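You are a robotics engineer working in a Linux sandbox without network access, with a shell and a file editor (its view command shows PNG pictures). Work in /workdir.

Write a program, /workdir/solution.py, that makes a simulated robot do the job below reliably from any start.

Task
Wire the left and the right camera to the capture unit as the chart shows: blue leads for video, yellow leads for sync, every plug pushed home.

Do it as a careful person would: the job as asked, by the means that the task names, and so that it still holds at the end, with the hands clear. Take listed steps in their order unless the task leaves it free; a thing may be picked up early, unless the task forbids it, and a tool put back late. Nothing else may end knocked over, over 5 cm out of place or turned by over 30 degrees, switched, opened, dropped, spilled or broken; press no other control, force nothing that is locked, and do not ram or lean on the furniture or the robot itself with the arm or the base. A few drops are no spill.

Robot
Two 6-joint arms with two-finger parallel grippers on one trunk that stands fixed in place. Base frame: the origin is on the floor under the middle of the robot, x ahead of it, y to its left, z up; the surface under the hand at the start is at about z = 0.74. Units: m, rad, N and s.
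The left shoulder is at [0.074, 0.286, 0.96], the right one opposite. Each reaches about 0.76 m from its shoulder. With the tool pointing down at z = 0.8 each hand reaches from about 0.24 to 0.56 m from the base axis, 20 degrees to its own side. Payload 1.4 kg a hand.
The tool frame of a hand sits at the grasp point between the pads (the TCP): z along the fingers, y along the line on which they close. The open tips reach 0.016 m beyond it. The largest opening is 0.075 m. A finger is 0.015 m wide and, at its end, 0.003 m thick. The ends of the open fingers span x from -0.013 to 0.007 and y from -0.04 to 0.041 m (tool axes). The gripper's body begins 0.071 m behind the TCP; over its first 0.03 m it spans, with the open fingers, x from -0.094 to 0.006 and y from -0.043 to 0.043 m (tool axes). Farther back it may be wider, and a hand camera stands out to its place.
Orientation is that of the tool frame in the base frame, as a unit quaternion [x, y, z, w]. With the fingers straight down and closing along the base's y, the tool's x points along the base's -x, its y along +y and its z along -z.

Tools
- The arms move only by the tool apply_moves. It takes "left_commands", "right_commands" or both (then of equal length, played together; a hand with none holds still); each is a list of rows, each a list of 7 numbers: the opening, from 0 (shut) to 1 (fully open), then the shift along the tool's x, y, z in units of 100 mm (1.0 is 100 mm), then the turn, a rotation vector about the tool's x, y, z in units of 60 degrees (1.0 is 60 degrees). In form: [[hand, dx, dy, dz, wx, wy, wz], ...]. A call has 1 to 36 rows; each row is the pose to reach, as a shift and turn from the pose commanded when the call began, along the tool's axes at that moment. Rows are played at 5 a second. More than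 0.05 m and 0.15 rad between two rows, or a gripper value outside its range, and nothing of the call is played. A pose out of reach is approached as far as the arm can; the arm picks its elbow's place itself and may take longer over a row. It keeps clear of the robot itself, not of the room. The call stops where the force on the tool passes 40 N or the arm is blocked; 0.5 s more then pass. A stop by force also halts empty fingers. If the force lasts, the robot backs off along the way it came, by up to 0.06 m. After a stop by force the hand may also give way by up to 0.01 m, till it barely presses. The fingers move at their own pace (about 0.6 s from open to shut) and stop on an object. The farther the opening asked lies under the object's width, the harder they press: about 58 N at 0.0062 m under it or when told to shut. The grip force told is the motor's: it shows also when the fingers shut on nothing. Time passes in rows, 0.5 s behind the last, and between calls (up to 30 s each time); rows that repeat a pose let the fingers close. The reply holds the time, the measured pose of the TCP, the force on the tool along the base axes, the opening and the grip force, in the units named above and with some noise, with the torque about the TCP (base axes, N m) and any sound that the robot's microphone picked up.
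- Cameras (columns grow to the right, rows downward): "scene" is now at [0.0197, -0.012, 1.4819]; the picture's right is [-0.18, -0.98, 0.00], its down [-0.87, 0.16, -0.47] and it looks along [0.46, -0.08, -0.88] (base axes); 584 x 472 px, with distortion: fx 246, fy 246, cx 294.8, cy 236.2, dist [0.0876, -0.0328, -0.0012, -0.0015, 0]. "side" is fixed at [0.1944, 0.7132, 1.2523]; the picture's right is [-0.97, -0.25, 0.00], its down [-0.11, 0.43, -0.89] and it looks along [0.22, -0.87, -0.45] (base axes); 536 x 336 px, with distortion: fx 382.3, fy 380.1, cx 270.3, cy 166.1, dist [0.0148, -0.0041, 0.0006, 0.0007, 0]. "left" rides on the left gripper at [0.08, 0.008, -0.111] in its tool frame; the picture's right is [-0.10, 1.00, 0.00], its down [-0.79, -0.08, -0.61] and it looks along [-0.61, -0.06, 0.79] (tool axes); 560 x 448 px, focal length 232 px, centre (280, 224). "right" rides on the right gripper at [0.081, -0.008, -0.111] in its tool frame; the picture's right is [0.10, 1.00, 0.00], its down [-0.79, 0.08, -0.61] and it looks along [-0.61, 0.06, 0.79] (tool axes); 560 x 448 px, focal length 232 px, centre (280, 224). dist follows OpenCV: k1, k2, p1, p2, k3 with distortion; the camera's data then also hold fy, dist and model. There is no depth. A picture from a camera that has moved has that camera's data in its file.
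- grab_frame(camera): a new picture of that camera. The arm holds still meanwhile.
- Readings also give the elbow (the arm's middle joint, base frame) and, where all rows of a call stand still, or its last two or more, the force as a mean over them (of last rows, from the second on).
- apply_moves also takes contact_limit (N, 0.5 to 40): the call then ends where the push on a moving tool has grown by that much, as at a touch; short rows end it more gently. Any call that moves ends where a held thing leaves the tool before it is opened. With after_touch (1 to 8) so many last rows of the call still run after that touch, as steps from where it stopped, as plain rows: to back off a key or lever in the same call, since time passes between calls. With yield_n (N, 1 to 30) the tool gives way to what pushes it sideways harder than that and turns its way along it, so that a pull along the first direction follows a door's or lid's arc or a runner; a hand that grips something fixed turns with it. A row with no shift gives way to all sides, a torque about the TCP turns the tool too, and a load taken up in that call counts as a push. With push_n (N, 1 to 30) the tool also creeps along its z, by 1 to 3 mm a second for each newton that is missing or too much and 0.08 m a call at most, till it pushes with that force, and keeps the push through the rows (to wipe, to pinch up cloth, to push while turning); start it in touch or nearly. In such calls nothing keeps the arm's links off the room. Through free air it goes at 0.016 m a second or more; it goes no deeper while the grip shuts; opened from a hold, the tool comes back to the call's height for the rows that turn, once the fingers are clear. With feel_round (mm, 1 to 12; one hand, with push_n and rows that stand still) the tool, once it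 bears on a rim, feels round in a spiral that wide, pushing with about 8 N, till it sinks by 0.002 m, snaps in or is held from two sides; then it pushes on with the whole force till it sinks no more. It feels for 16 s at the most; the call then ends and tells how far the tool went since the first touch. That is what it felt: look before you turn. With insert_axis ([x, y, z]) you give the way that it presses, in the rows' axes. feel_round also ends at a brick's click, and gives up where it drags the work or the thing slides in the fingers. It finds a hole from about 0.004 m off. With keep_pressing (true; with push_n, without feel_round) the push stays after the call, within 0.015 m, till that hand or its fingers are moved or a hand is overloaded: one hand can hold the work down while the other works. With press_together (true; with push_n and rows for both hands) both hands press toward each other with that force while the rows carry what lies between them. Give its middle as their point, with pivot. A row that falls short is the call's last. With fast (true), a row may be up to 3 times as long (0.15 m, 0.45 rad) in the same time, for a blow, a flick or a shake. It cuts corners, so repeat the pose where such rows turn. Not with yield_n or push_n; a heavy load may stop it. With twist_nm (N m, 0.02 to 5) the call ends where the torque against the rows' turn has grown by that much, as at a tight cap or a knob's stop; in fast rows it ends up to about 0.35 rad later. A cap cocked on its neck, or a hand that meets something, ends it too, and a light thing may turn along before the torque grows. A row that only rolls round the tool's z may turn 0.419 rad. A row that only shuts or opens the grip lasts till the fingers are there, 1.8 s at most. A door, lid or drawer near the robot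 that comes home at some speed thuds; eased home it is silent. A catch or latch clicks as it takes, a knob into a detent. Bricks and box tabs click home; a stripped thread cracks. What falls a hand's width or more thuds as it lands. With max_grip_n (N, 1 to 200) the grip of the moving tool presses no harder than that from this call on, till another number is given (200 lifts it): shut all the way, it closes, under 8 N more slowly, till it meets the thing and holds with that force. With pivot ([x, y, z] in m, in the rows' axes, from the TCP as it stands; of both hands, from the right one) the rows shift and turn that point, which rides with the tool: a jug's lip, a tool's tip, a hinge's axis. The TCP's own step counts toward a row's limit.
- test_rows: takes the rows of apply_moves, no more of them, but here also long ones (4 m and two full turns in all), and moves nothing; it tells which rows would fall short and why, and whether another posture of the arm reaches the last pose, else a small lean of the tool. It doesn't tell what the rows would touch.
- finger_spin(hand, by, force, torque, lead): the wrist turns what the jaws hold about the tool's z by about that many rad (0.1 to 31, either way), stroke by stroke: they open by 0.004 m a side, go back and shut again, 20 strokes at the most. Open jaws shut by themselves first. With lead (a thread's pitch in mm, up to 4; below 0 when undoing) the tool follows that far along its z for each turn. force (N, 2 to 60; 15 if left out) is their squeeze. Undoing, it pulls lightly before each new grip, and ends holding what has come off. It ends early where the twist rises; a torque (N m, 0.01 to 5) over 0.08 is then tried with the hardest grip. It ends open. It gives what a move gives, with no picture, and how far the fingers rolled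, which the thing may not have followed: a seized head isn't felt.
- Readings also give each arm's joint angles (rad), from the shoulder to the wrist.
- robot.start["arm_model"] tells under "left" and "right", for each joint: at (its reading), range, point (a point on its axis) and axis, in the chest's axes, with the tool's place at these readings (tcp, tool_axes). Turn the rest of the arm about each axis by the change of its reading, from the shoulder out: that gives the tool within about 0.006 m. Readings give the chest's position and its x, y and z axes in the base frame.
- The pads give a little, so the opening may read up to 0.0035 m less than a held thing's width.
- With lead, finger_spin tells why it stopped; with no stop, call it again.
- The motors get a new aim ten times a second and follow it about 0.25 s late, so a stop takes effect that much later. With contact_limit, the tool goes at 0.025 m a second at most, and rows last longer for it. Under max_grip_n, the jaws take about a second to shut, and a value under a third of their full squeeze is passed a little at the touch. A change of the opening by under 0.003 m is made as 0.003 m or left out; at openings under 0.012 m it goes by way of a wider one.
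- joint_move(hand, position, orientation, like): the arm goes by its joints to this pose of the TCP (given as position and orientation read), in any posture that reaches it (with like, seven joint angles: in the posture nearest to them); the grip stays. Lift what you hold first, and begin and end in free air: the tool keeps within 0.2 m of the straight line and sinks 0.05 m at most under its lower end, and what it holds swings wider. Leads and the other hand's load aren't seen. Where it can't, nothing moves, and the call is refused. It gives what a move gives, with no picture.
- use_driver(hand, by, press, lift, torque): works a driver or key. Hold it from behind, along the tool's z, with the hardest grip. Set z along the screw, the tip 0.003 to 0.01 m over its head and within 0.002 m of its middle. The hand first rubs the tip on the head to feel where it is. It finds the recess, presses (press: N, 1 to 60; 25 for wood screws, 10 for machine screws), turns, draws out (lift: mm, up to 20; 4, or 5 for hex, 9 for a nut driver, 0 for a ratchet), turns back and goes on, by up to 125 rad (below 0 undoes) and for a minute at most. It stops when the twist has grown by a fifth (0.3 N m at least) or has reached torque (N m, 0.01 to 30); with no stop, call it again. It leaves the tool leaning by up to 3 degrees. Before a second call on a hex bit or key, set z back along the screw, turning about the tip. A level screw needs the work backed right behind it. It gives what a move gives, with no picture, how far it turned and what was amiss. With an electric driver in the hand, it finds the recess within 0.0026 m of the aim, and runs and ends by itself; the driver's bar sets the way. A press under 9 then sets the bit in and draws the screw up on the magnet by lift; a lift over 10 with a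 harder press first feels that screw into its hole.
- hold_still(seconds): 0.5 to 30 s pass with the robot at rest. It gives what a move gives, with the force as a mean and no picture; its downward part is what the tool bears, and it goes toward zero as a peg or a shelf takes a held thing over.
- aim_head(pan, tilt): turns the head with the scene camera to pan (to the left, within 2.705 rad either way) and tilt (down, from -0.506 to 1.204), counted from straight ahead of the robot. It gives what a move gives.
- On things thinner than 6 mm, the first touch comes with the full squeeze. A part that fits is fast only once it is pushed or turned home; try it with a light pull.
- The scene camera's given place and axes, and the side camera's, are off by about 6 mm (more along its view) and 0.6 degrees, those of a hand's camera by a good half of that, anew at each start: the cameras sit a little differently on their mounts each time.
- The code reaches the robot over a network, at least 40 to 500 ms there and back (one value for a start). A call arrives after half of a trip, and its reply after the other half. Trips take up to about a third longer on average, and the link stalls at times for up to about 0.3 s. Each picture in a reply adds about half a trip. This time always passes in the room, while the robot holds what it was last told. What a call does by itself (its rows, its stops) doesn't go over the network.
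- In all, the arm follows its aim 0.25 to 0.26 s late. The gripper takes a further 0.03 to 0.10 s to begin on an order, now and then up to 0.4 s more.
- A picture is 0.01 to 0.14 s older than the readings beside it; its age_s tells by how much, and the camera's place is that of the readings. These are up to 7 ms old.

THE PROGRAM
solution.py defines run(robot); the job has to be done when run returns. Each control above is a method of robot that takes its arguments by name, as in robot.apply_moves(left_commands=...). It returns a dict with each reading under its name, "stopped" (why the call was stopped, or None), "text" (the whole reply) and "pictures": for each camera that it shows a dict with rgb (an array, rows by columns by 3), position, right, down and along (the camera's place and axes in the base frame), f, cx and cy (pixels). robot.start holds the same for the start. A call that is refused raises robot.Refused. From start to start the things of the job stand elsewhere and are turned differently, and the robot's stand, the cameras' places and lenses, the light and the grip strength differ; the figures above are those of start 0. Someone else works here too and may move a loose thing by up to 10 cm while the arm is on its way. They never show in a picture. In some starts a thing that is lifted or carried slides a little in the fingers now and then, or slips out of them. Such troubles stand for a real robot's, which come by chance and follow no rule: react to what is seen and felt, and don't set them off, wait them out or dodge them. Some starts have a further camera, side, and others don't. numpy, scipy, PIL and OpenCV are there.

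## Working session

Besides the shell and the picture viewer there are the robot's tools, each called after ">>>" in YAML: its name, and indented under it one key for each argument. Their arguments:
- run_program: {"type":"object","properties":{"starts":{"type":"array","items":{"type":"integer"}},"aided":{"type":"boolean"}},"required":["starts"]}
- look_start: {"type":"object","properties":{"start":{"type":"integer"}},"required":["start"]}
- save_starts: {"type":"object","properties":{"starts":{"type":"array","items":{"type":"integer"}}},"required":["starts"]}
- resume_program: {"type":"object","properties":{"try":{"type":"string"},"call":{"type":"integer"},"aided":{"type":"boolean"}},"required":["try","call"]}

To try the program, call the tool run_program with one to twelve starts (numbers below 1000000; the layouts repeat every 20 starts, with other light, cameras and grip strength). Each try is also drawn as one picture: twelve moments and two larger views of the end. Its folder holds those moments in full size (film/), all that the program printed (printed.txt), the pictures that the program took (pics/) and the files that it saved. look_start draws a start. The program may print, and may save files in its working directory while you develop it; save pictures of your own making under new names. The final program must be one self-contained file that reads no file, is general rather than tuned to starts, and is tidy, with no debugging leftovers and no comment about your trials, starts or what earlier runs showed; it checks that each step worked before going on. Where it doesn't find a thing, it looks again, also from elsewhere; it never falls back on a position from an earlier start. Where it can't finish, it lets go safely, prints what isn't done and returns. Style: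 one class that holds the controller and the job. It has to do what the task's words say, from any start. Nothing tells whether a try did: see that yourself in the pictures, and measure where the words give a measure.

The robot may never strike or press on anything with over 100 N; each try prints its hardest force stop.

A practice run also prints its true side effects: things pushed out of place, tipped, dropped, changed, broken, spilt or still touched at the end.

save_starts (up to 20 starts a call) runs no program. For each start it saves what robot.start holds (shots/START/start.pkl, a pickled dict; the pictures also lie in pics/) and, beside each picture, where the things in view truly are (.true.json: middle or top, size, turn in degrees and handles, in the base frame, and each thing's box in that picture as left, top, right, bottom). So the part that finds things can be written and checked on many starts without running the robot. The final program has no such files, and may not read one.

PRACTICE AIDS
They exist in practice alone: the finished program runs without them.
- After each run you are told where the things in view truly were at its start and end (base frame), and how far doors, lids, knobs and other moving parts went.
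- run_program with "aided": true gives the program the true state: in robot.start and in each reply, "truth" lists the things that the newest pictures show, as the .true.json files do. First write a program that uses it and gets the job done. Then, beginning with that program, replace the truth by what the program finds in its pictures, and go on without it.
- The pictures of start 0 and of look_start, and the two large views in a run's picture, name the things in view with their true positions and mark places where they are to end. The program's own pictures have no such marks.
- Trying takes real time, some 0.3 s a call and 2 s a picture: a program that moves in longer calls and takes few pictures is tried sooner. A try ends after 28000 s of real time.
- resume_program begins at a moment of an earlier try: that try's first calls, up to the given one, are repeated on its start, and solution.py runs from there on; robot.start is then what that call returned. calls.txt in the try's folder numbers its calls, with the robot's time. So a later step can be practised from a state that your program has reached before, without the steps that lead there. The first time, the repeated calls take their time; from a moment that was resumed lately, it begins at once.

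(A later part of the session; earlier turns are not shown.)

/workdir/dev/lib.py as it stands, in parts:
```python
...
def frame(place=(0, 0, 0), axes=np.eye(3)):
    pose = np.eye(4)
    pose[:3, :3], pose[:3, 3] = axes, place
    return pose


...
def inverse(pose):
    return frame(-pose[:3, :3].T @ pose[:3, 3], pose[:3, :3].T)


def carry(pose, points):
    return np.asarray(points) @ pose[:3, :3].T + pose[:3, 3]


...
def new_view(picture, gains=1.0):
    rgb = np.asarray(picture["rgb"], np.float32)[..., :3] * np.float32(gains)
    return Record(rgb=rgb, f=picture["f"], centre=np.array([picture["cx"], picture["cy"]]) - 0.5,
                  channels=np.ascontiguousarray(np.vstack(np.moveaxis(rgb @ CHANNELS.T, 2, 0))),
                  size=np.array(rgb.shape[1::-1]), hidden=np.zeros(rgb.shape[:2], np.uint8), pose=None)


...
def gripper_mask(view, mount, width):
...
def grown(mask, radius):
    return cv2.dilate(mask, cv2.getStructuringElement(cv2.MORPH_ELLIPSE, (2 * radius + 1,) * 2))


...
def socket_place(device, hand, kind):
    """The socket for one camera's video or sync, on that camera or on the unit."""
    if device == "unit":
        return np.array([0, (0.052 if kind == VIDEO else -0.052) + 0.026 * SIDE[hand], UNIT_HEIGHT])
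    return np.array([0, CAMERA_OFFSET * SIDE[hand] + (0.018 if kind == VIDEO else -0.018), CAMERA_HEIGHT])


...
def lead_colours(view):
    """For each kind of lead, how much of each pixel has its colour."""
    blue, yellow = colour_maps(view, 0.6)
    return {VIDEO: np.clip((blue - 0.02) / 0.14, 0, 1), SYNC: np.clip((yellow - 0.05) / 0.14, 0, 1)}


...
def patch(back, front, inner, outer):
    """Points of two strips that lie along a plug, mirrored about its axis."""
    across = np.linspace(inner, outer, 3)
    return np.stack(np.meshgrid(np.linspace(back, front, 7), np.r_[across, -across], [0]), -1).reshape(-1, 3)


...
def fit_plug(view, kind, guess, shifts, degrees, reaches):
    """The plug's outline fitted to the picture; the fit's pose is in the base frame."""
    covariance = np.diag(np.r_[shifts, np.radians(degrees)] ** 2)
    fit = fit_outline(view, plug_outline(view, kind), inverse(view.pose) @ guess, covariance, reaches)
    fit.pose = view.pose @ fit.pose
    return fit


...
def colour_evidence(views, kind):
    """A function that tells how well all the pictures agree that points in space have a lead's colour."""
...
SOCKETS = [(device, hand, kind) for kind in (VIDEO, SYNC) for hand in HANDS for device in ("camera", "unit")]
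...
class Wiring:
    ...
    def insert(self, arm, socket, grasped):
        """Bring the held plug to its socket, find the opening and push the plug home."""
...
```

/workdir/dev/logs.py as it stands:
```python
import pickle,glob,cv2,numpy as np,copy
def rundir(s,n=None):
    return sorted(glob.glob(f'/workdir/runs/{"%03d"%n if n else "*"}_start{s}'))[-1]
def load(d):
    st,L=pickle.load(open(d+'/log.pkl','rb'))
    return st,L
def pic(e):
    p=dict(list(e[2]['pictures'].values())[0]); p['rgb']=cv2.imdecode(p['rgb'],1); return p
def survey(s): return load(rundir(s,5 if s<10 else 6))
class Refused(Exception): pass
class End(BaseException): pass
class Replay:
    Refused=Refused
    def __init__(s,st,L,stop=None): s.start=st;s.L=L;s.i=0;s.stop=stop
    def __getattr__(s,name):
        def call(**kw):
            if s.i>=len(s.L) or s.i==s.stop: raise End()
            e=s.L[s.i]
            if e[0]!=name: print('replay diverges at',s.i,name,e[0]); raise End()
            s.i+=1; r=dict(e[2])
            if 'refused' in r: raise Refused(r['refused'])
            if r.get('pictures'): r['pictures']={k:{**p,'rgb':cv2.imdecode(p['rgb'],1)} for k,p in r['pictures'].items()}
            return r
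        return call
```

View /workdir/view/a.png

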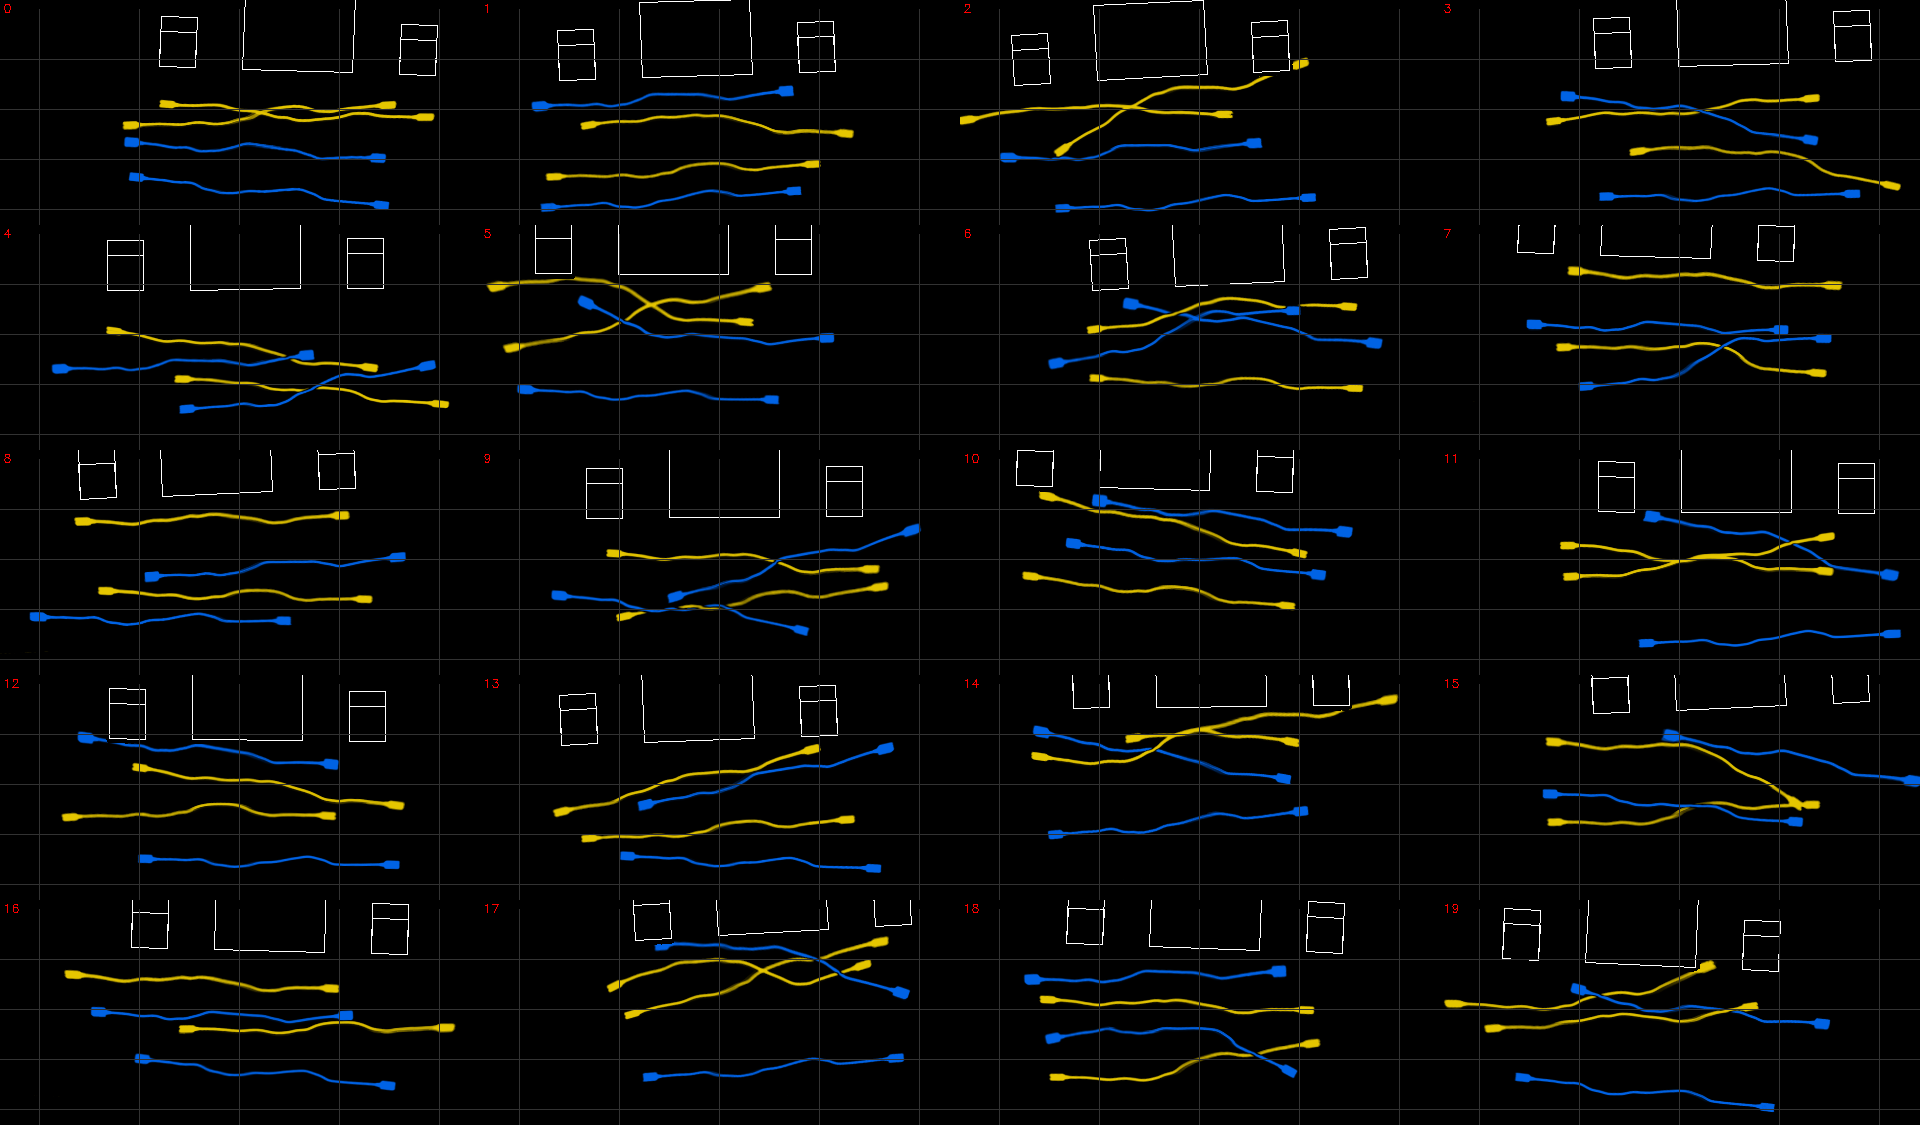

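```bash
cd /workdir && grep -hE "PLUG IN|RESTAGE|TUG|hover|touch|down|shut|SETBACK|cable" runs/011_*/trace.txt runs/013_*/trace.txt | cut -c1-170 | head -170
```

```text
26 PLUG IN ('camera', 'right', 1) right 0 0.0284 [ 386. -390.  747.] -90.0
30 hover 54 1.0 [ -2.6  -0.6   0.7   2.  -11.4  -1.7]
31 touch 0.003 [-3.4 -1.   1.6  1.2  5.8 -5.6] [-1.4  1.1  8.4]
32 down 47 0.9592 [  2.7  -0.4  -0.2  -0.1 -16.2   0.6] [-0.2 -2.9  0. ]
33 shut 0.0126
68 SETBACK the plug does not go into the right camera's sync socket
83 PLUG IN ('camera', 'left', 1) left -10 0.0308 [370. 232. 747.] 90.0
86 hover 58 1.0 [-2.2  4.1 -0.3 -7.1 22.8 36.5]
87 touch 0.003 [-1.9  2.1  0.1  3.8  6.6 -2.9] [-0.7  0.4  7.1]
88 down 48 0.9796 [ -1.3  -0.5  -0.1   1.7 -30.2   7.6] [ 4.2  2.3 -0. ]
90 touch 0.003 [-0.7  2.3  0.3  2.2  7.8 -1.8] [-2.7  3.2  4. ]
91 down 52 1.0 [  1.6  -0.4  -0.4   1.4  39.5 -17.2] [1.6 0.4 0. ]
92 shut 0.0126
110 PLUG IN ('unit', 'left', 1) right 0 0.0284 [ 409.5 -283.9  747. ] -84.0
113 hover 54 1.0 [-2.9  0.1  0.2  2.7 19.6  3.3]
114 touch 0.003 [-4.2 -1.2  1.1 -4.3 12.2 -2.9] [-1.  -1.2  8.2]
115 down 35 1.0 [ 0.5  0.6 -0.3 -4.8  3.6  3. ] [ 1.7 -4.7  0. ]
116 shut 0.0122
134 PLUG IN ('camera', 'left', 0) left -10 0.0336 [337.5 227.9 747. ] 84.0
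137 hover 67 1.0 [ 0.6  2.   0.6 23.5 -9.5 34.6]
138 touch 0.003 [-4.   1.2  2.2  4.8 12.8 -8.1] [-1.5 -1.2  9.1]
139 down 41 0.8039 [ 1.  -1.6 -1.  -3.8 15.7 -9.5] [ 2.6  4.7 -0.1]
140 shut 0.0151
160 PLUG IN ('camera', 'right', 1) right 0 0.0284 [ 379.7 -392.8  747. ] -66.0
163 hover 54 1.0 [ -2.4  -1.    0.2   1.4   5.  -64.8]
164 touch 0.003 [-2.   4.4  1.8  3.3  2.9 -8.4] [ 0.6 -0.5  2.5]
165 down 42 0.8936 [ 0.8  0.7 -0.9 -1.7 -7.4 -5.4] [-3.1 -0.9  0. ]
166 shut 0.0126
196 PLUG IN ('unit', 'right', 1) right 0 0.0214 [359.7  46.8 747. ] 66.0
199 hover 52 0.963 [-2.6  1.9  1.2  4.9 19.4 44.2]
200 touch 0.003 [ 2.   4.1  3.3 -4.1  2.  -3.1] [-0.5 -0.1  1.6]
201 down 38 1.0 [ 0.7  0.4 -1.1 -0.1 22.1  3.5] [ 7.2 -0.7  0.3]
203 touch 0.003 [ 2.8  2.4  1.6 -0.2 -0.6 -8. ] [-1.2 -0.3  3.9]
204 down 30 0.9091 [ -0.1   0.3  -0.5  -1.  -14.8 -10. ] [10.1 -1.9  0.3]
206 touch 0.003 [ 2.3  2.1  2.3  2.1  6.9 -5.1] [0.3 1.  2.2]
207 down 28 0.7568 [  0.8  -0.2  -1.    0.7  31.9 -15.1] [ 8.9 -1.   0.5]
208 SETBACK the fingers do not land on the plug
219 PLUG IN ('unit', 'right', 1) right 10 0.0238 [357.7  44.8 747. ] 66.0
222 hover 54 1.0 [-0.5  0.1  1.5 -9.  38.5 57.4]
223 touch 0.003 [ 1.3  1.4  1.4 -7.5  5.3 -6. ] [-0.7  0.2  2. ]
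224 down 40 0.9524 [-0.4  0.6 -0.1 -0.2  7.2 11.6] [ 2.  -1.2  0.1]
225 shut 0.0122
285 SETBACK the plug does not go into the right camera's sync socket on the unit
299 TUG ('unit', 'left', 0) left 0 35 [ 313.5 -257.9  747. ] [328.2  61.6 740. ] [ 2.  39.9  0.   0.   0.   0. ]
303 cable 0.4082795 0.008
303 SETBACK a video cable is no longer where it was seen
315 TUG ('unit', 'left', 0) left 0 10 [ 313.5 -259.9  747. ] [329.2  61.3 740. ] [ 3.4 39.9  0.   0.   0.   0. ]
319 cable 0.4855539 -0.001
319 SETBACK a video cable is no longer where it was seen
331 TUG ('unit', 'left', 0) right 180 35 [ 313.5 -259.9  747. ] [328.6  61.1 740. ] [ 2.  39.9  0.   0.   0.   0. ]
335 cable 0.82626534 0.0
336 touch 0.003 [ -3.5  -3.2   0.6 -14.6  18.   -2.9] [ 0.1 -4.7 10.5]
337 shut 0.0032
351 TUG ('unit', 'left', 0) left 0 35 [ 313.5 -225.9  747. ] [294.3 -67.1 740. ] [ 6.2 39.5  0.   0.   0.   0. ]
355 cable 0.75262386 0.0
356 touch 0.003 [ 3.8 -6.3  9.9 -7.9  2.6  6.4] [-0.3  0.8  1.5]
356 SETBACK the fingers came down on something
368 PLUG IN ('unit', 'right', 1) right 10 0.0308 [350.9  43.7 747. ] 78.0
372 hover 53 1.0 [-2.7 -0.4  0.7 -1.3 37.3 12.9]
373 touch 0.003 [-3.9 -3.7  0.7 -6.8 20.3  0.4] [-2.1 -2.2  8.4]
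374 down 45 1.0 [-1.2 -0.2 -0.2  1.  -2.7  8.2] [-3.2  3.5 -0.1]
375 shut 0.0126
420 TUG ('unit', 'left', 0) right 0 10 [ 324.9 -225.7  747. ] [ 311.4 -167.5  740. ] [20.8 60.5  0.   0.   0.   0. ]
423 cable 0.7830411 0.002
424 touch 0.003 [-5.9 -2.5  1.2 -8.  21.3  3.9] [-2.  -2.1 10.6]
425 shut 0.0029
439 PLUG IN ('unit', 'left', 0) right 0 0.0312 [ 359.4 -164.4  747. ] -48.0
442 hover 62 0.9841 [  1.8  -0.2  -0.2  20.3  14.6 -52.4]
443 touch 0.003 [ -5.2  -4.2   2.3 -14.5  24.9   7.1] [-7.3 -2.8  9.9]
444 down 33 0.7857 [ 0.7 -1.6 -0.6 25.9 26.8 -7. ] [ 3.5 -4.8  0.4]
446 touch 0.003 [ -2.5  -4.9  -0.2 -20.1   9.2  -1.7] [-0.1  0.1  5.6]
447 down 40 0.8889 [ 2.4 -1.1 -1.1 14.4 -1.7  7.8] [ 1.2 -3.6  0.2]
448 shut 0.0151
466 PLUG IN ('camera', 'right', 0) right 20 0.036 [ 206.5 -297.9  747. ] -96.0
469 SETBACK the right arm was stopped
480 PLUG IN ('camera', 'right', 0) right 20 0.036 [ 206.5 -297.9  747. ] -96.0
483 SETBACK the right arm was stopped
26 PLUG IN ('camera', 'left', 0) left -10 0.0336 [404.5 375.9 747. ] 96.0
30 hover 59 0.8939 [ -2.2  -1.8  -1.5  -0.6 -10.7 -29.4]
31 touch 0.003 [-3.2  0.5 -0.4  0.8  5.9  3.8] [-1.7 -0.1  5.9]
32 down 46 0.8364 [ 2.1  0.1 -1.3 22.5 15.8 11.6] [ 0.6  2.8 -0.1]
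33 shut 0.0151
123 SETBACK the plug does not go into the left camera's video socket
137 PLUG IN ('camera', 'left', 0) left -10 0.0336 [410.9 379.7 747. ] 78.0
140 hover 55 0.873 [-4.9  0.6 -1.5 28.9 67.3  6.6]
141 touch 0.003 [-4.2  1.6  0.   6.2 17.1 -3.5] [-2.8 -0.4  6.8]
142 down 38 0.76 [ 3.2  0.3 -1.5  6.7 16.  -7.1] [ 0.2  3.2 -0.1]
143 shut 0.0151
169 PLUG IN ('unit', 'left', 0) right 10 0.0266 [ 438.3 -105.3  747. ] -72.0
172 hover 65 0.9848 [ -3.2  -7.8  -2.5  -0.4  36.6 -55.6]
173 touch 0.003 [ -1.    2.7  -1.2   6.4  40.1 -15.2] [2.  2.7 4.9]
174 touch 0.006 [ -0.9   2.7  -1.5   5.8  38.6 -14.5] [3.2 2.1 3. ]
175 down 44 0.8462 [  0.7   0.2  -1.3 -13.2 -13.2  -6.7] [-2.1 -0.2  0. ]
176 shut 0.015
225 PLUG IN ('camera', 'right', 1) right 10 0.0308 [ 352.5 -265.9  747. ] -96.0
229 hover 58 1.0 [ 0.2 -1.3  1.7 -1.7 19.5 15.9]
230 touch 0.003 [-0.2 -1.7  2.  -7.9 -0.9 -0. ] [ 0.2 -0.3  4.5]
231 down 51 0.9808 [-1.2  0.4 -0.3  1.1 -0.2 10.5] [ 3.4 -0.1  0. ]
233 touch 0.003 [-3.7 -2.8  0.4 -3.9  7.7 -4.6] [-0.7 -1.4  5.2]
234 down 46 1.0 [ 1.8  1.  -0.2  1.2 -1.2  2.4] [ 3.4 -3.9  0.1]
236 touch 0.003 [-1.1 -0.8  0.   3.7  2.3 -3.6] [-0.3 -0.5  5.4]
237 down 51 1.0 [ 1.7  0.3 -0.2  4.3  0.3  3.5] [-0.1 -1.1  0. ]
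238 shut 0.0124
295 SETBACK the plug does not go into the right camera's sync socket
309 PLUG IN ('camera', 'right', 1) right 10 0.0308 [ 356.9 -269.7  747. ] -78.0
312 hover 58 1.0 [-2.9 -0.3  1.9 -0.4 17.4 25.5]
313 touch 0.003 [ -0.7  -4.    2.3 -13.5  -2.1  -3.4] [-1.6 -0.3  7.4]
314 down 49 1.0 [-0.9  0.1 -0.4  0.5  1.9  5.1] [ 5.4 -1.5  0. ]
316 touch 0.003 [-1.1 -2.4  0.3 -3.7 -1.4 -4.6] [-0.3 -2.1  5.9]
317 down 47 0.9792 [ 3.   0.9 -0.2  1.5 -7.1  2.3] [ 1.4 -1.8  0. ]
318 shut 0.0122
338 PLUG IN ('unit', 'right', 1) left 0 0.0284 [358.9 215.7 747. ] 78.0
341 hover 70 0.9333 [ -4.   -0.    1.8  -5.9 100.1 -49.3]
342 touch 0.003 [-15.1  48.   23.2 -18.5  24.3 162.2] [-1.7  1.8  1.5]
342 SETBACK the fingers came down on something
354 PLUG IN ('unit', 'right', 1) left -10 0.0308 [358.9 215.7 747. ] 78.0
357 hover 73 0.9481 [ -3.1  -0.6   1.5  13.6  73.9 -63.4]
358 touch 0.003 [-17.5  49.6  22.2 -12.2  39.  162. ] [-2.2  2.3  1. ]
358 SETBACK the fingers came down on something
369 PLUG IN ('unit', 'right', 1) left -20 0.0332 [358.9 215.7 747. ] 78.0
372 hover 75 0.974 [ -2.6  -0.1   1.5  -1.2  62.4 -72.4]
373 touch 0.003 [-16.7  48.5  23.   -7.4  30.9 161.8] [-1.8  2.1  1.3]
373 SETBACK the fingers came down on something
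384 PLUG IN ('unit', 'right', 1) right 10 0.0308 [358.9 215.7 747. ] 78.0
388 hover 53 0.9815 [ -1.8  -1.    0.2  -4.6  56.8 -16.5]
389 touch 0.003 [-0.6  1.1  3.   7.7 -3.2  0.5] [-0.8  0.6  2.6]
390 down 7 0.14 [  0.8  -0.9   0.   -1.5   4.3 -23. ] [5.3 2.5 0.3]
390 SETBACK a sync plug is not between the fingers
401 TUG ('unit', 'right', 1) right 0 35 [347.6 199.2 746.9] [320.6  63.2 740. ] [-67.5 -89.3   0.    0.    0.    0. ]
404 cable 0.7485458 -0.002
405 touch 0.003 [-2.3 -2.5  1.1 -7.9  7.   2.2] [-1.7 -1.5  6.3]
406 shut 0.0026
420 TUG ('unit', 'right', 1) right 0 35 [291.7 118.8 747. ] [261.2  49.6 740. ] [  4.6 -87.9   0.    0.    0.    0. ]
423 cable 0.77362585 -0.001
424 touch 0.003 [-1.1 -0.9  0.9 -2.3  0.3  2. ] [-0.6 -1.1  7.5]
425 shut 0.0024
439 TUG ('unit', 'right', 1) right 0 35 [293.   30.1 747. ] [247.3 -58.8 740. ] [ 30.9 -56.    0.    0.    0.    0. ]
442 cable 0.7763205 -0.001
443 touch 0.003 [ -4.   -4.3   1.2 -11.3   7.8  -1.2] [-7.  -4.9 21.6]
444 shut 0.0027
458 TUG ('unit', 'right', 1) right 0 35 [313.3 -21.8 747. ] [252.  -66.6 740. ] [   2. -112.    0.    0.    0.    0.]
461 cable 0.55202585 0.0
463 SETBACK the right arm was stopped
474 TUG ('unit', 'right', 1) right 0 10 [313.3 -21.8 747. ] [252.  -66.7 740. ] [   9.8 -111.6    0.     0.     0.     0. ]
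477 cable 0.7772031 0.002
478 touch 0.003 [-1.5 -1.4  1.4 -2.5  5.9  1.7] [-1.   0.4  9.7]
479 shut 0.0031
493 PLUG IN ('unit', 'right', 1) right -20 0.0332 [ 320.8 -140.3  747. ] 24.0
496 hover 49 0.8448 [-3.7  0.8  0.3  1.3 25.7 89.1]
498 SETBACK the right arm was stopped
509 RESTAGE ('unit', 'right', 1) right -15 10 [ 320.8 -140.3  747. ] 24.0 [12.7 33.   0.   0.   0.   0. ]
512 hover 51 0.8793 [ 3.5  0.9  1.   7.5 59.  52.5]
513 touch 0.003 [-2.2 -1.7  1.9 -4.2  6.9 -1.7] [ 0.6 -1.8 10.1]
514 down 54 0.9 [ -1.5  -1.    0.1  -3.4  72.3 -51. ] [-0.5 -0.5 -0.1]
515 shut 0.0128
26 PLUG IN ('camera', 'left', 1) left -20 0.0332 [495.1 463.7 747. ] 102.0
29 hover 54 0.9818 [  0.1   1.2  -1.9  -1.   61.5 -43.8]
30 touch 0.003 [ 0.3  0.2  0.2 -1.3 -3.6  4.1] [ 0.9 -1.4  4.2]
31 down 50 0.9804 [  5.1   0.3  -0.9  -5.7  14.3 -49.4] [-1.6 -3.1 -0.2]
32 shut 0.0125
64 PLUG IN ('unit', 'left', 1) left 10 0.0308 [420.3 -62.8 747. ] -114.0
68 hover 53 1.0 [ 0.5  1.9  1.3  3.2 31.1 75. ]
69 touch 0.003 [ 0.1  0.6  1.8 -1.3  2.9 -1.7] [-0.8  2.1  4.4]
70 down 48 1.0 [ 1.1 -0.7 -0.5  4.1 -6.3 -0.1] [-0.7  0.7 -0. ]
71 shut 0.0125
90 PLUG IN ('camera', 'right', 0) right 0 0.0312 [ 395.5 -233.9  747. ] -84.0
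93 hover 70 1.0 [ -0.1  -4.5  -1.8  10.4  34.6 -43.1]
94 touch 0.003 [0.9 0.7 3.7 7.9 3.2 3.5] [ 0.7 -1.4  2. ]
95 down 63 0.9692 [  7.4   0.6  -4.2 -13.    7.9   0.7] [0.6 0.9 0.1]
96 shut 0.0146
```

```bash
cd /workdir && cat dev/x_body.py; cat dev/t11.py; cat dev/rp.py; head -c 1500 runs/012_start0/printed.txt
```

```text
def run(robot):
    w = Wiring(robot)
    for arm in w.arms.values():
        w.anchor(arm)
    for arm in sorted(w.arms.values(), key=lambda arm: SIDE[arm.hand] * arm.tool[1, 3]):
        w.view_pose(arm, (0.30, 0.30, 0.99), 0)
    w.park(w.arms['right'])
    arm = w.arms['left']
    w.view_pose(arm, (0.40, 0.2, 0.87), 20)
    out = []
    for lean, y, yaw in product((35, 10), np.arange(-0.3, 0.46, 0.075), range(-150, 151, 30)):
        poses = [hand_pose([x, y, 0.755], np.radians(yaw), np.radians(lean)) for x in np.arange(0.42, 0.10, -0.01)]
        poses = [p for p in poses if joint_margin(arm, solve_joints(arm, p)) > 0.03]
        if not poses:
            continue
        qs = [solve_joints(arm, p) for p in poses]
        keep = [0] + [i for i in range(1, len(qs)) if np.abs(np.diff(qs[:i + 1], axis=0)).max() < 0.5]
        qs = [qs[i] for i in keep]
        lead = list(np.linspace(arm.aim, qs[0], 4)[1:-1])
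        back = inverse(forward(arm, arm.aim)[0])
        rows = [[1.0, *(untwist(back @ forward(arm, q)[0]) / ROW_UNITS).tolist()] for q in lead + qs]
        try:
            text = robot.test_rows(left_commands=rows)['text']
        except robot.Refused as e:
            text = 'REFUSED ' + str(e)
        out.append((lean, y, yaw, lead + qs, text))
    pickle.dump((arm, out), open('body.pkl', 'wb'))
    print(len(out), out[5][4], out[40][4])
from rp import *
s=int(sys.argv[1]); d=rundir(s,int(sys.argv[2])); rec=[]
def hook(m,w,R):
    cls=type(w); osp=cls.sight_plug; ol=cls.look; oin=cls.insert; cur={}
    def look(self,arm):
        v=ol(self,arm); cur['v']=v; return v
    def ins(self,arm,socket,*a):
        cur['socket']=socket; cur['n']=R.i; return oin(self,arm,socket,*a)
    def sp(self,arm,kind,held):
        out=osp(self,arm,kind,held); v=cur['v']
        rec.append(dict(call=R.i-1,n=cur['n'],kind=kind,hand=arm.hand,socket=cur['socket'],rig=self.rig,grasped=held,held=out,tool=m.true_tool(arm),mount=arm.mount,width=arm.width,gains=arm.gains,pose=v.pose,truth=R.L[R.i-1][2].get('truth')))
        return out
    cls.look=look; cls.sight_plug=sp; cls.insert=ins
replay(d,hook)
pickle.dump(rec,open(d+'/sights.pkl','wb')); print(s,len(rec))
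"""replay a run with its own solution.py; hooks get (module, wiring, replay)"""
import sys,pickle,os; sys.path.insert(0,'/workdir/dev')
from logs import *
import importlib.util
np.set_printoptions(precision=2, suppress=True, linewidth=200)
def module(path):
    spec=importlib.util.spec_from_file_location('sol',path); m=importlib.util.module_from_spec(spec); spec.loader.exec_module(m); return m
def replay(d,hook,stop=None):
    st,L=load(d); m=module(d+'/solution.py'); R=Replay(st,L,stop); W=[]
    oi=m.Wiring.__init__
    def init(self,robot): oi(self,robot); W.append(self); hook(m,self,R)
    m.Wiring.__init__=init; m.Logged.save=lambda s:None
    t='/tmp/rp%d'%os.getpid(); os.makedirs(t,exist_ok=True); os.chdir(t)
    so=sys.stdout
    try: m.run(R)
    except End: pass
    return m,W[0],R
161 left hand would fall short: row 19, 20, 21, 22, 23, 24, 25, 26, 27, 28, 29, 30 (row 19: the arm would meet the robot's body; short by 0.007 m and 0.0 rad; no clear posture reaches the last pose from here) left hand would fall short: row 22, 23, 24, 25, 26, 27, 28, 29, 30, 31, 32, 33, 34 (row 22: the arm would meet the robot's body; short by 0.01 m and 0.0 rad; no clear posture reaches the last pose from here)
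```

```bash
cd /workdir && cat > dev/st.py <<'EOF'
"""survey states of a run, with their views rebuilt"""
import sys,pickle,time; sys.path.insert(0,'/workdir/dev')
from lib import *
from logs import rundir,load,pic
np.set_printoptions(precision=3,suppress=True,linewidth=200)
def states(s,n=None,which=None):
    d=rundir(s,n); st,L=load(d); S=pickle.load(open(d+'/states.pkl','rb'))
    for k,e in enumerate(S):
        if which is not None and k not in which: continue
        views=[]
        for call,pose,hid in e['views']:
            arm=e['arms'][L[call][1]['camera']]
            v=new_view(pic(L[call]),arm.gains); v.pose=pose; v.hidden=grown(gripper_mask(v,arm.mount,0.075),4); v.colours=lead_colours(v); v.call=call
            views.append(v)
        e['V']=views; e['k']=k
        yield e
EOF
cat > dev/t15.py <<'EOF'
from st import *
for s,n in [(0,11),(1,11),(5,11),(8,11)]:
  for e in states(s,n):
    if e['k']%2: continue
    views=e['V']; out=[]; empty=[]
    for socket in SOCKETS:
        P=e['rig']@frame(socket_place(*socket))
        ev=colour_evidence(views,socket[2])(carry(P,patch(-0.025,-0.013,0,0.004))).mean()
        if socket in e['seated'] or ev>0.5:
            r=[]
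            for v in views:
                fits=[fit_plug(v,socket[2],P@frame(-X*d),[0.002,0.0005,0.0005],[1,1,1],[3,2,2]) for d in (0,0.005,0.01)]
                f=max(fits,key=lambda f:f.hits)
                if f.hits>5: r.append('%.1f(%d,%.1f)'%((inverse(P)@f.pose)[0,3]*1000,f.hits,f.share))
            out.append('%s%s%d%s %.2f %s'%(socket[0][0],socket[1][0],socket[2],'S' if socket in e['seated'] else '?',ev,' '.join(r)))
        else: empty.append(ev)
    print(s,e['k'],'emptymax %.2f'%max(empty),' | '.join(out))
EOF
cd dev && time python t15.py
```

```text
0 0 emptymax 0.01 
0 2 emptymax 0.01 cl1S 0.99 0.2(38,1.0) 0.4(41,0.9) -0.6(24,0.9)
0 4 emptymax 0.01 cl0S 0.99 -0.4(42,1.0) 0.1(24,1.0) 0.3(33,0.7) -0.2(20,0.6) | cl1S 0.99 0.3(38,1.0) 0.3(40,0.9) -0.1(26,1.0) | ul1S 0.99 0.2(40,1.0) 0.0(26,0.9) -0.1(37,1.0) -0.5(14,0.9)
0 6 emptymax 0.01 cl0S 0.99 0.0(42,1.0) -0.4(23,1.0) -0.1(36,0.7) -0.2(22,0.7) | cl1S 0.99 0.3(39,1.0) 0.2(43,1.0) -0.1(24,0.9) | ul1S 0.80 0.0(38,1.0) -0.4(18,0.9) | cr1S 0.98 0.3(47,1.0)
0 8 emptymax 0.01 cl0S 0.99 -0.0(40,0.9) -0.2(27,1.0) 0.2(33,0.7) -0.3(21,0.7) | cl1S 0.99 0.2(37,0.9) 0.3(43,1.0) -0.1(24,0.9) | ul1S 0.99 0.1(43,1.0) -0.0(26,0.9) 0.1(34,0.9) -0.4(14,1.0) | cr1S 0.98 0.4(45,1.0)
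0 10 emptymax 0.01 cl0S 0.99 0.0(41,1.0) -0.1(27,1.0) -0.5(29,0.6) -0.1(23,0.7) | cl1S 0.99 0.2(37,0.9) 0.4(45,1.0) -0.0(26,1.0) | ul1S 0.80 0.2(39,1.0) -0.3(13,0.9) | cr1S 0.98 0.3(44,0.9)
0 12 emptymax 0.01 cl0S 0.98 0.1(39,0.9) -0.2(27,1.0) -0.2(32,0.6) -0.3(20,0.6) | cl1S 0.99 0.3(38,1.0) 0.2(44,1.0) -0.7(24,0.9) | ul1S 0.99 0.1(42,0.9) -0.1(24,0.9) 0.2(38,0.9) -0.6(14,1.0) | cr1S 0.99 0.4(47,1.0) | ur1S 0.99 0.4(12,1.0) 0.2(27,1.0) 0.5(38,0.9) -0.2(24,1.0)
0 14 emptymax 0.01 cl0S 0.98 0.4(41,1.0) -0.4(27,1.0) 0.0(31,0.7) 0.1(19,0.6) | ul0S 0.99 0.3(37,0.8) -0.6(26,0.9) -0.4(39,0.8) 1.0(12,0.9) | cl1S 0.99 0.6(37,1.0) 0.2(44,1.0) -0.2(24,0.9) | ul1S 0.86 -1.8(22,0.8) 0.2(39,1.0) -0.3(14,1.0) | cr1S 0.99 0.3(46,1.0) | ur1S 0.99 -0.3(25,0.9) 0.3(39,1.0) -0.1(24,0.9)
1 0 emptymax 0.01 
1 2 emptymax 0.01 cl0S 0.99 -0.4(20,0.4) -0.8(20,1.0)
1 4 emptymax 0.01 cl0S 0.99 -0.8(30,0.7) -0.5(22,0.8) | ul0S 0.99 -0.0(38,0.9) 0.1(18,1.0) 0.2(48,1.0) 0.3(31,0.9)
1 6 emptymax 0.01 cl0S 0.99 -0.3(33,0.8) -0.7(23,0.9) | ul0S 0.99 -0.0(39,0.9) -0.6(22,1.0) 0.2(48,1.0) 0.0(30,0.9) | cr1S 0.99 0.6(39,1.0) 0.2(24,1.0)
1 8 emptymax 0.01 cl0S 0.99 -0.5(32,0.8) -0.6(22,0.8) | ul0S 0.99 0.2(41,0.9) 0.6(15,0.9) 0.2(49,1.0) 0.2(31,0.9) | cr1S 0.99 0.6(40,1.0) 0.4(23,0.9)
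1 10 emptymax 0.01 cl0S 0.99 -0.6(35,0.8) -1.0(24,0.9) | ul0S 0.99 -0.0(39,0.9) -0.6(20,0.9) 0.3(48,1.0) 0.2(32,1.0) | cr1S 0.99 0.6(39,1.0) 0.3(23,0.9)
1 12 emptymax 0.01 cl0S 0.99 -0.3(35,0.8) -0.3(22,0.8) | ul0S 0.99 -0.1(40,0.9) 1.1(16,1.0) 0.3(47,1.0) 0.3(32,1.0) | cr1S 0.99 0.6(41,1.0) 0.4(24,1.0)
1 14 emptymax 0.01 cl0S 0.99 -0.5(33,0.8) -0.3(24,0.9) | ul0S 0.99 0.0(44,1.0) 0.1(20,1.0) 0.2(42,1.0) 0.2(31,1.0) | cr1S 0.99 0.6(41,1.0) 0.2(23,0.9)
5 0 emptymax 0.02 
5 2 emptymax 0.02 cl1S 0.99 0.3(34,0.9) -0.2(23,1.0) 0.7(8,0.9) | ul1S 0.99 -0.5(34,1.0) -0.2(32,0.8) -0.8(21,0.8)
5 4 emptymax 0.02 cr0S 0.99 0.6(43,1.0) 0.4(29,1.0) 0.4(24,0.6) 0.2(19,0.7) | cl1S 0.98 0.2(34,0.9) -0.3(22,1.0) 0.8(12,1.0) | ul1S 0.99 -0.4(34,1.0) -0.1(33,0.9) -1.5(22,0.9)
5 6 emptymax 0.02 cr0S 0.99 0.6(42,1.0) 0.3(28,1.0) 0.4(25,0.6) 0.4(17,0.6) | cl1S 0.98 0.2(34,1.0) -0.3(21,1.0) | ul1S 0.99 -0.5(31,0.9) -0.3(36,0.9) -0.7(22,0.9)
5 8 emptymax 0.02 cr0S 0.99 0.6(42,1.0) 0.3(28,1.0) 0.5(24,0.6) -0.2(20,0.7) | cl1S 0.98 0.3(33,0.9) -0.4(21,1.0) 0.8(10,0.9) | ul1S 0.99 -0.4(34,1.0) -0.3(34,0.9) -0.8(21,0.8)
5 10 emptymax 0.02 cr0S 0.99 0.6(43,1.0) 0.3(29,1.0) 0.4(24,0.6) -0.5(16,0.7) | cl1S 0.98 0.3(34,1.0) -0.3(21,1.0) | ul1S 0.99 -0.5(32,0.9) -0.2(35,0.9) -0.5(19,0.8)
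5 12 emptymax 0.02 cr0S 0.99 0.4(44,1.0) 0.2(28,1.0) 0.1(25,0.6) 0.1(15,0.7) | cl1S 0.98 0.2(33,0.9) -0.1(19,1.0) | ul1S 0.99 -0.4(33,1.0) -0.4(34,0.9) -0.6(21,0.8)
5 14 emptymax 0.02 cr0S 0.99 0.4(43,0.9) 0.4(29,1.0) 0.5(22,0.6) 0.4(14,0.6) | cl1S 0.98 0.2(33,0.9) -0.3(20,1.0) 0.9(9,1.0) | ul1S 0.99 -0.3(31,0.9) -0.2(35,0.9) -0.8(21,0.8)
8 0 emptymax 0.01 
8 2 emptymax 0.01 cr0S 0.99 0.4(39,0.9) 0.2(28,1.0) 0.6(31,0.9) 0.7(20,0.8)
8 4 emptymax 0.01 cr0S 0.99 0.5(44,1.0) 0.3(29,1.0) 0.6(31,0.9) 0.7(22,0.9)
8 6 emptymax 0.01 cr0S 0.99 0.3(39,1.0) 0.2(26,0.9) 0.7(32,0.9) 0.7(23,0.9) | ur0S 0.91 0.2(24,0.7) -0.1(35,0.9) -0.6(25,0.9)
8 8 emptymax 0.01 cr0S 0.99 0.3(35,1.0) 0.5(28,0.9) 0.5(31,0.9) 0.5(21,0.8) | ur0S 0.99 0.1(38,1.0) -0.3(34,0.9) -1.4(24,0.9)
8 10 emptymax 0.01 cr0S 0.99 0.4(33,1.0) 0.6(29,1.0) 0.7(32,0.9) 0.6(22,0.9) | ur0S 0.99 0.1(38,1.0) 0.1(37,1.0) -0.8(24,0.9)
8 12 emptymax 0.01 cr0S 0.99 0.3(32,1.0) 0.4(29,1.0) 0.7(32,0.9) 0.6(20,0.8) | ur0S 0.99 0.1(37,1.0) 0.0(35,0.9) -0.8(26,1.0)
8 14 emptymax 0.01 cr0S 0.99 0.4(37,1.0) 0.4(29,1.0) 0.6(32,0.9) 0.4(21,0.8) | ur0S 0.99 0.1(38,1.0) 0.1(36,0.9) -1.2(25,0.9)
real	0m8.031s
user	0m7.041s
sys	0m0.900s
```

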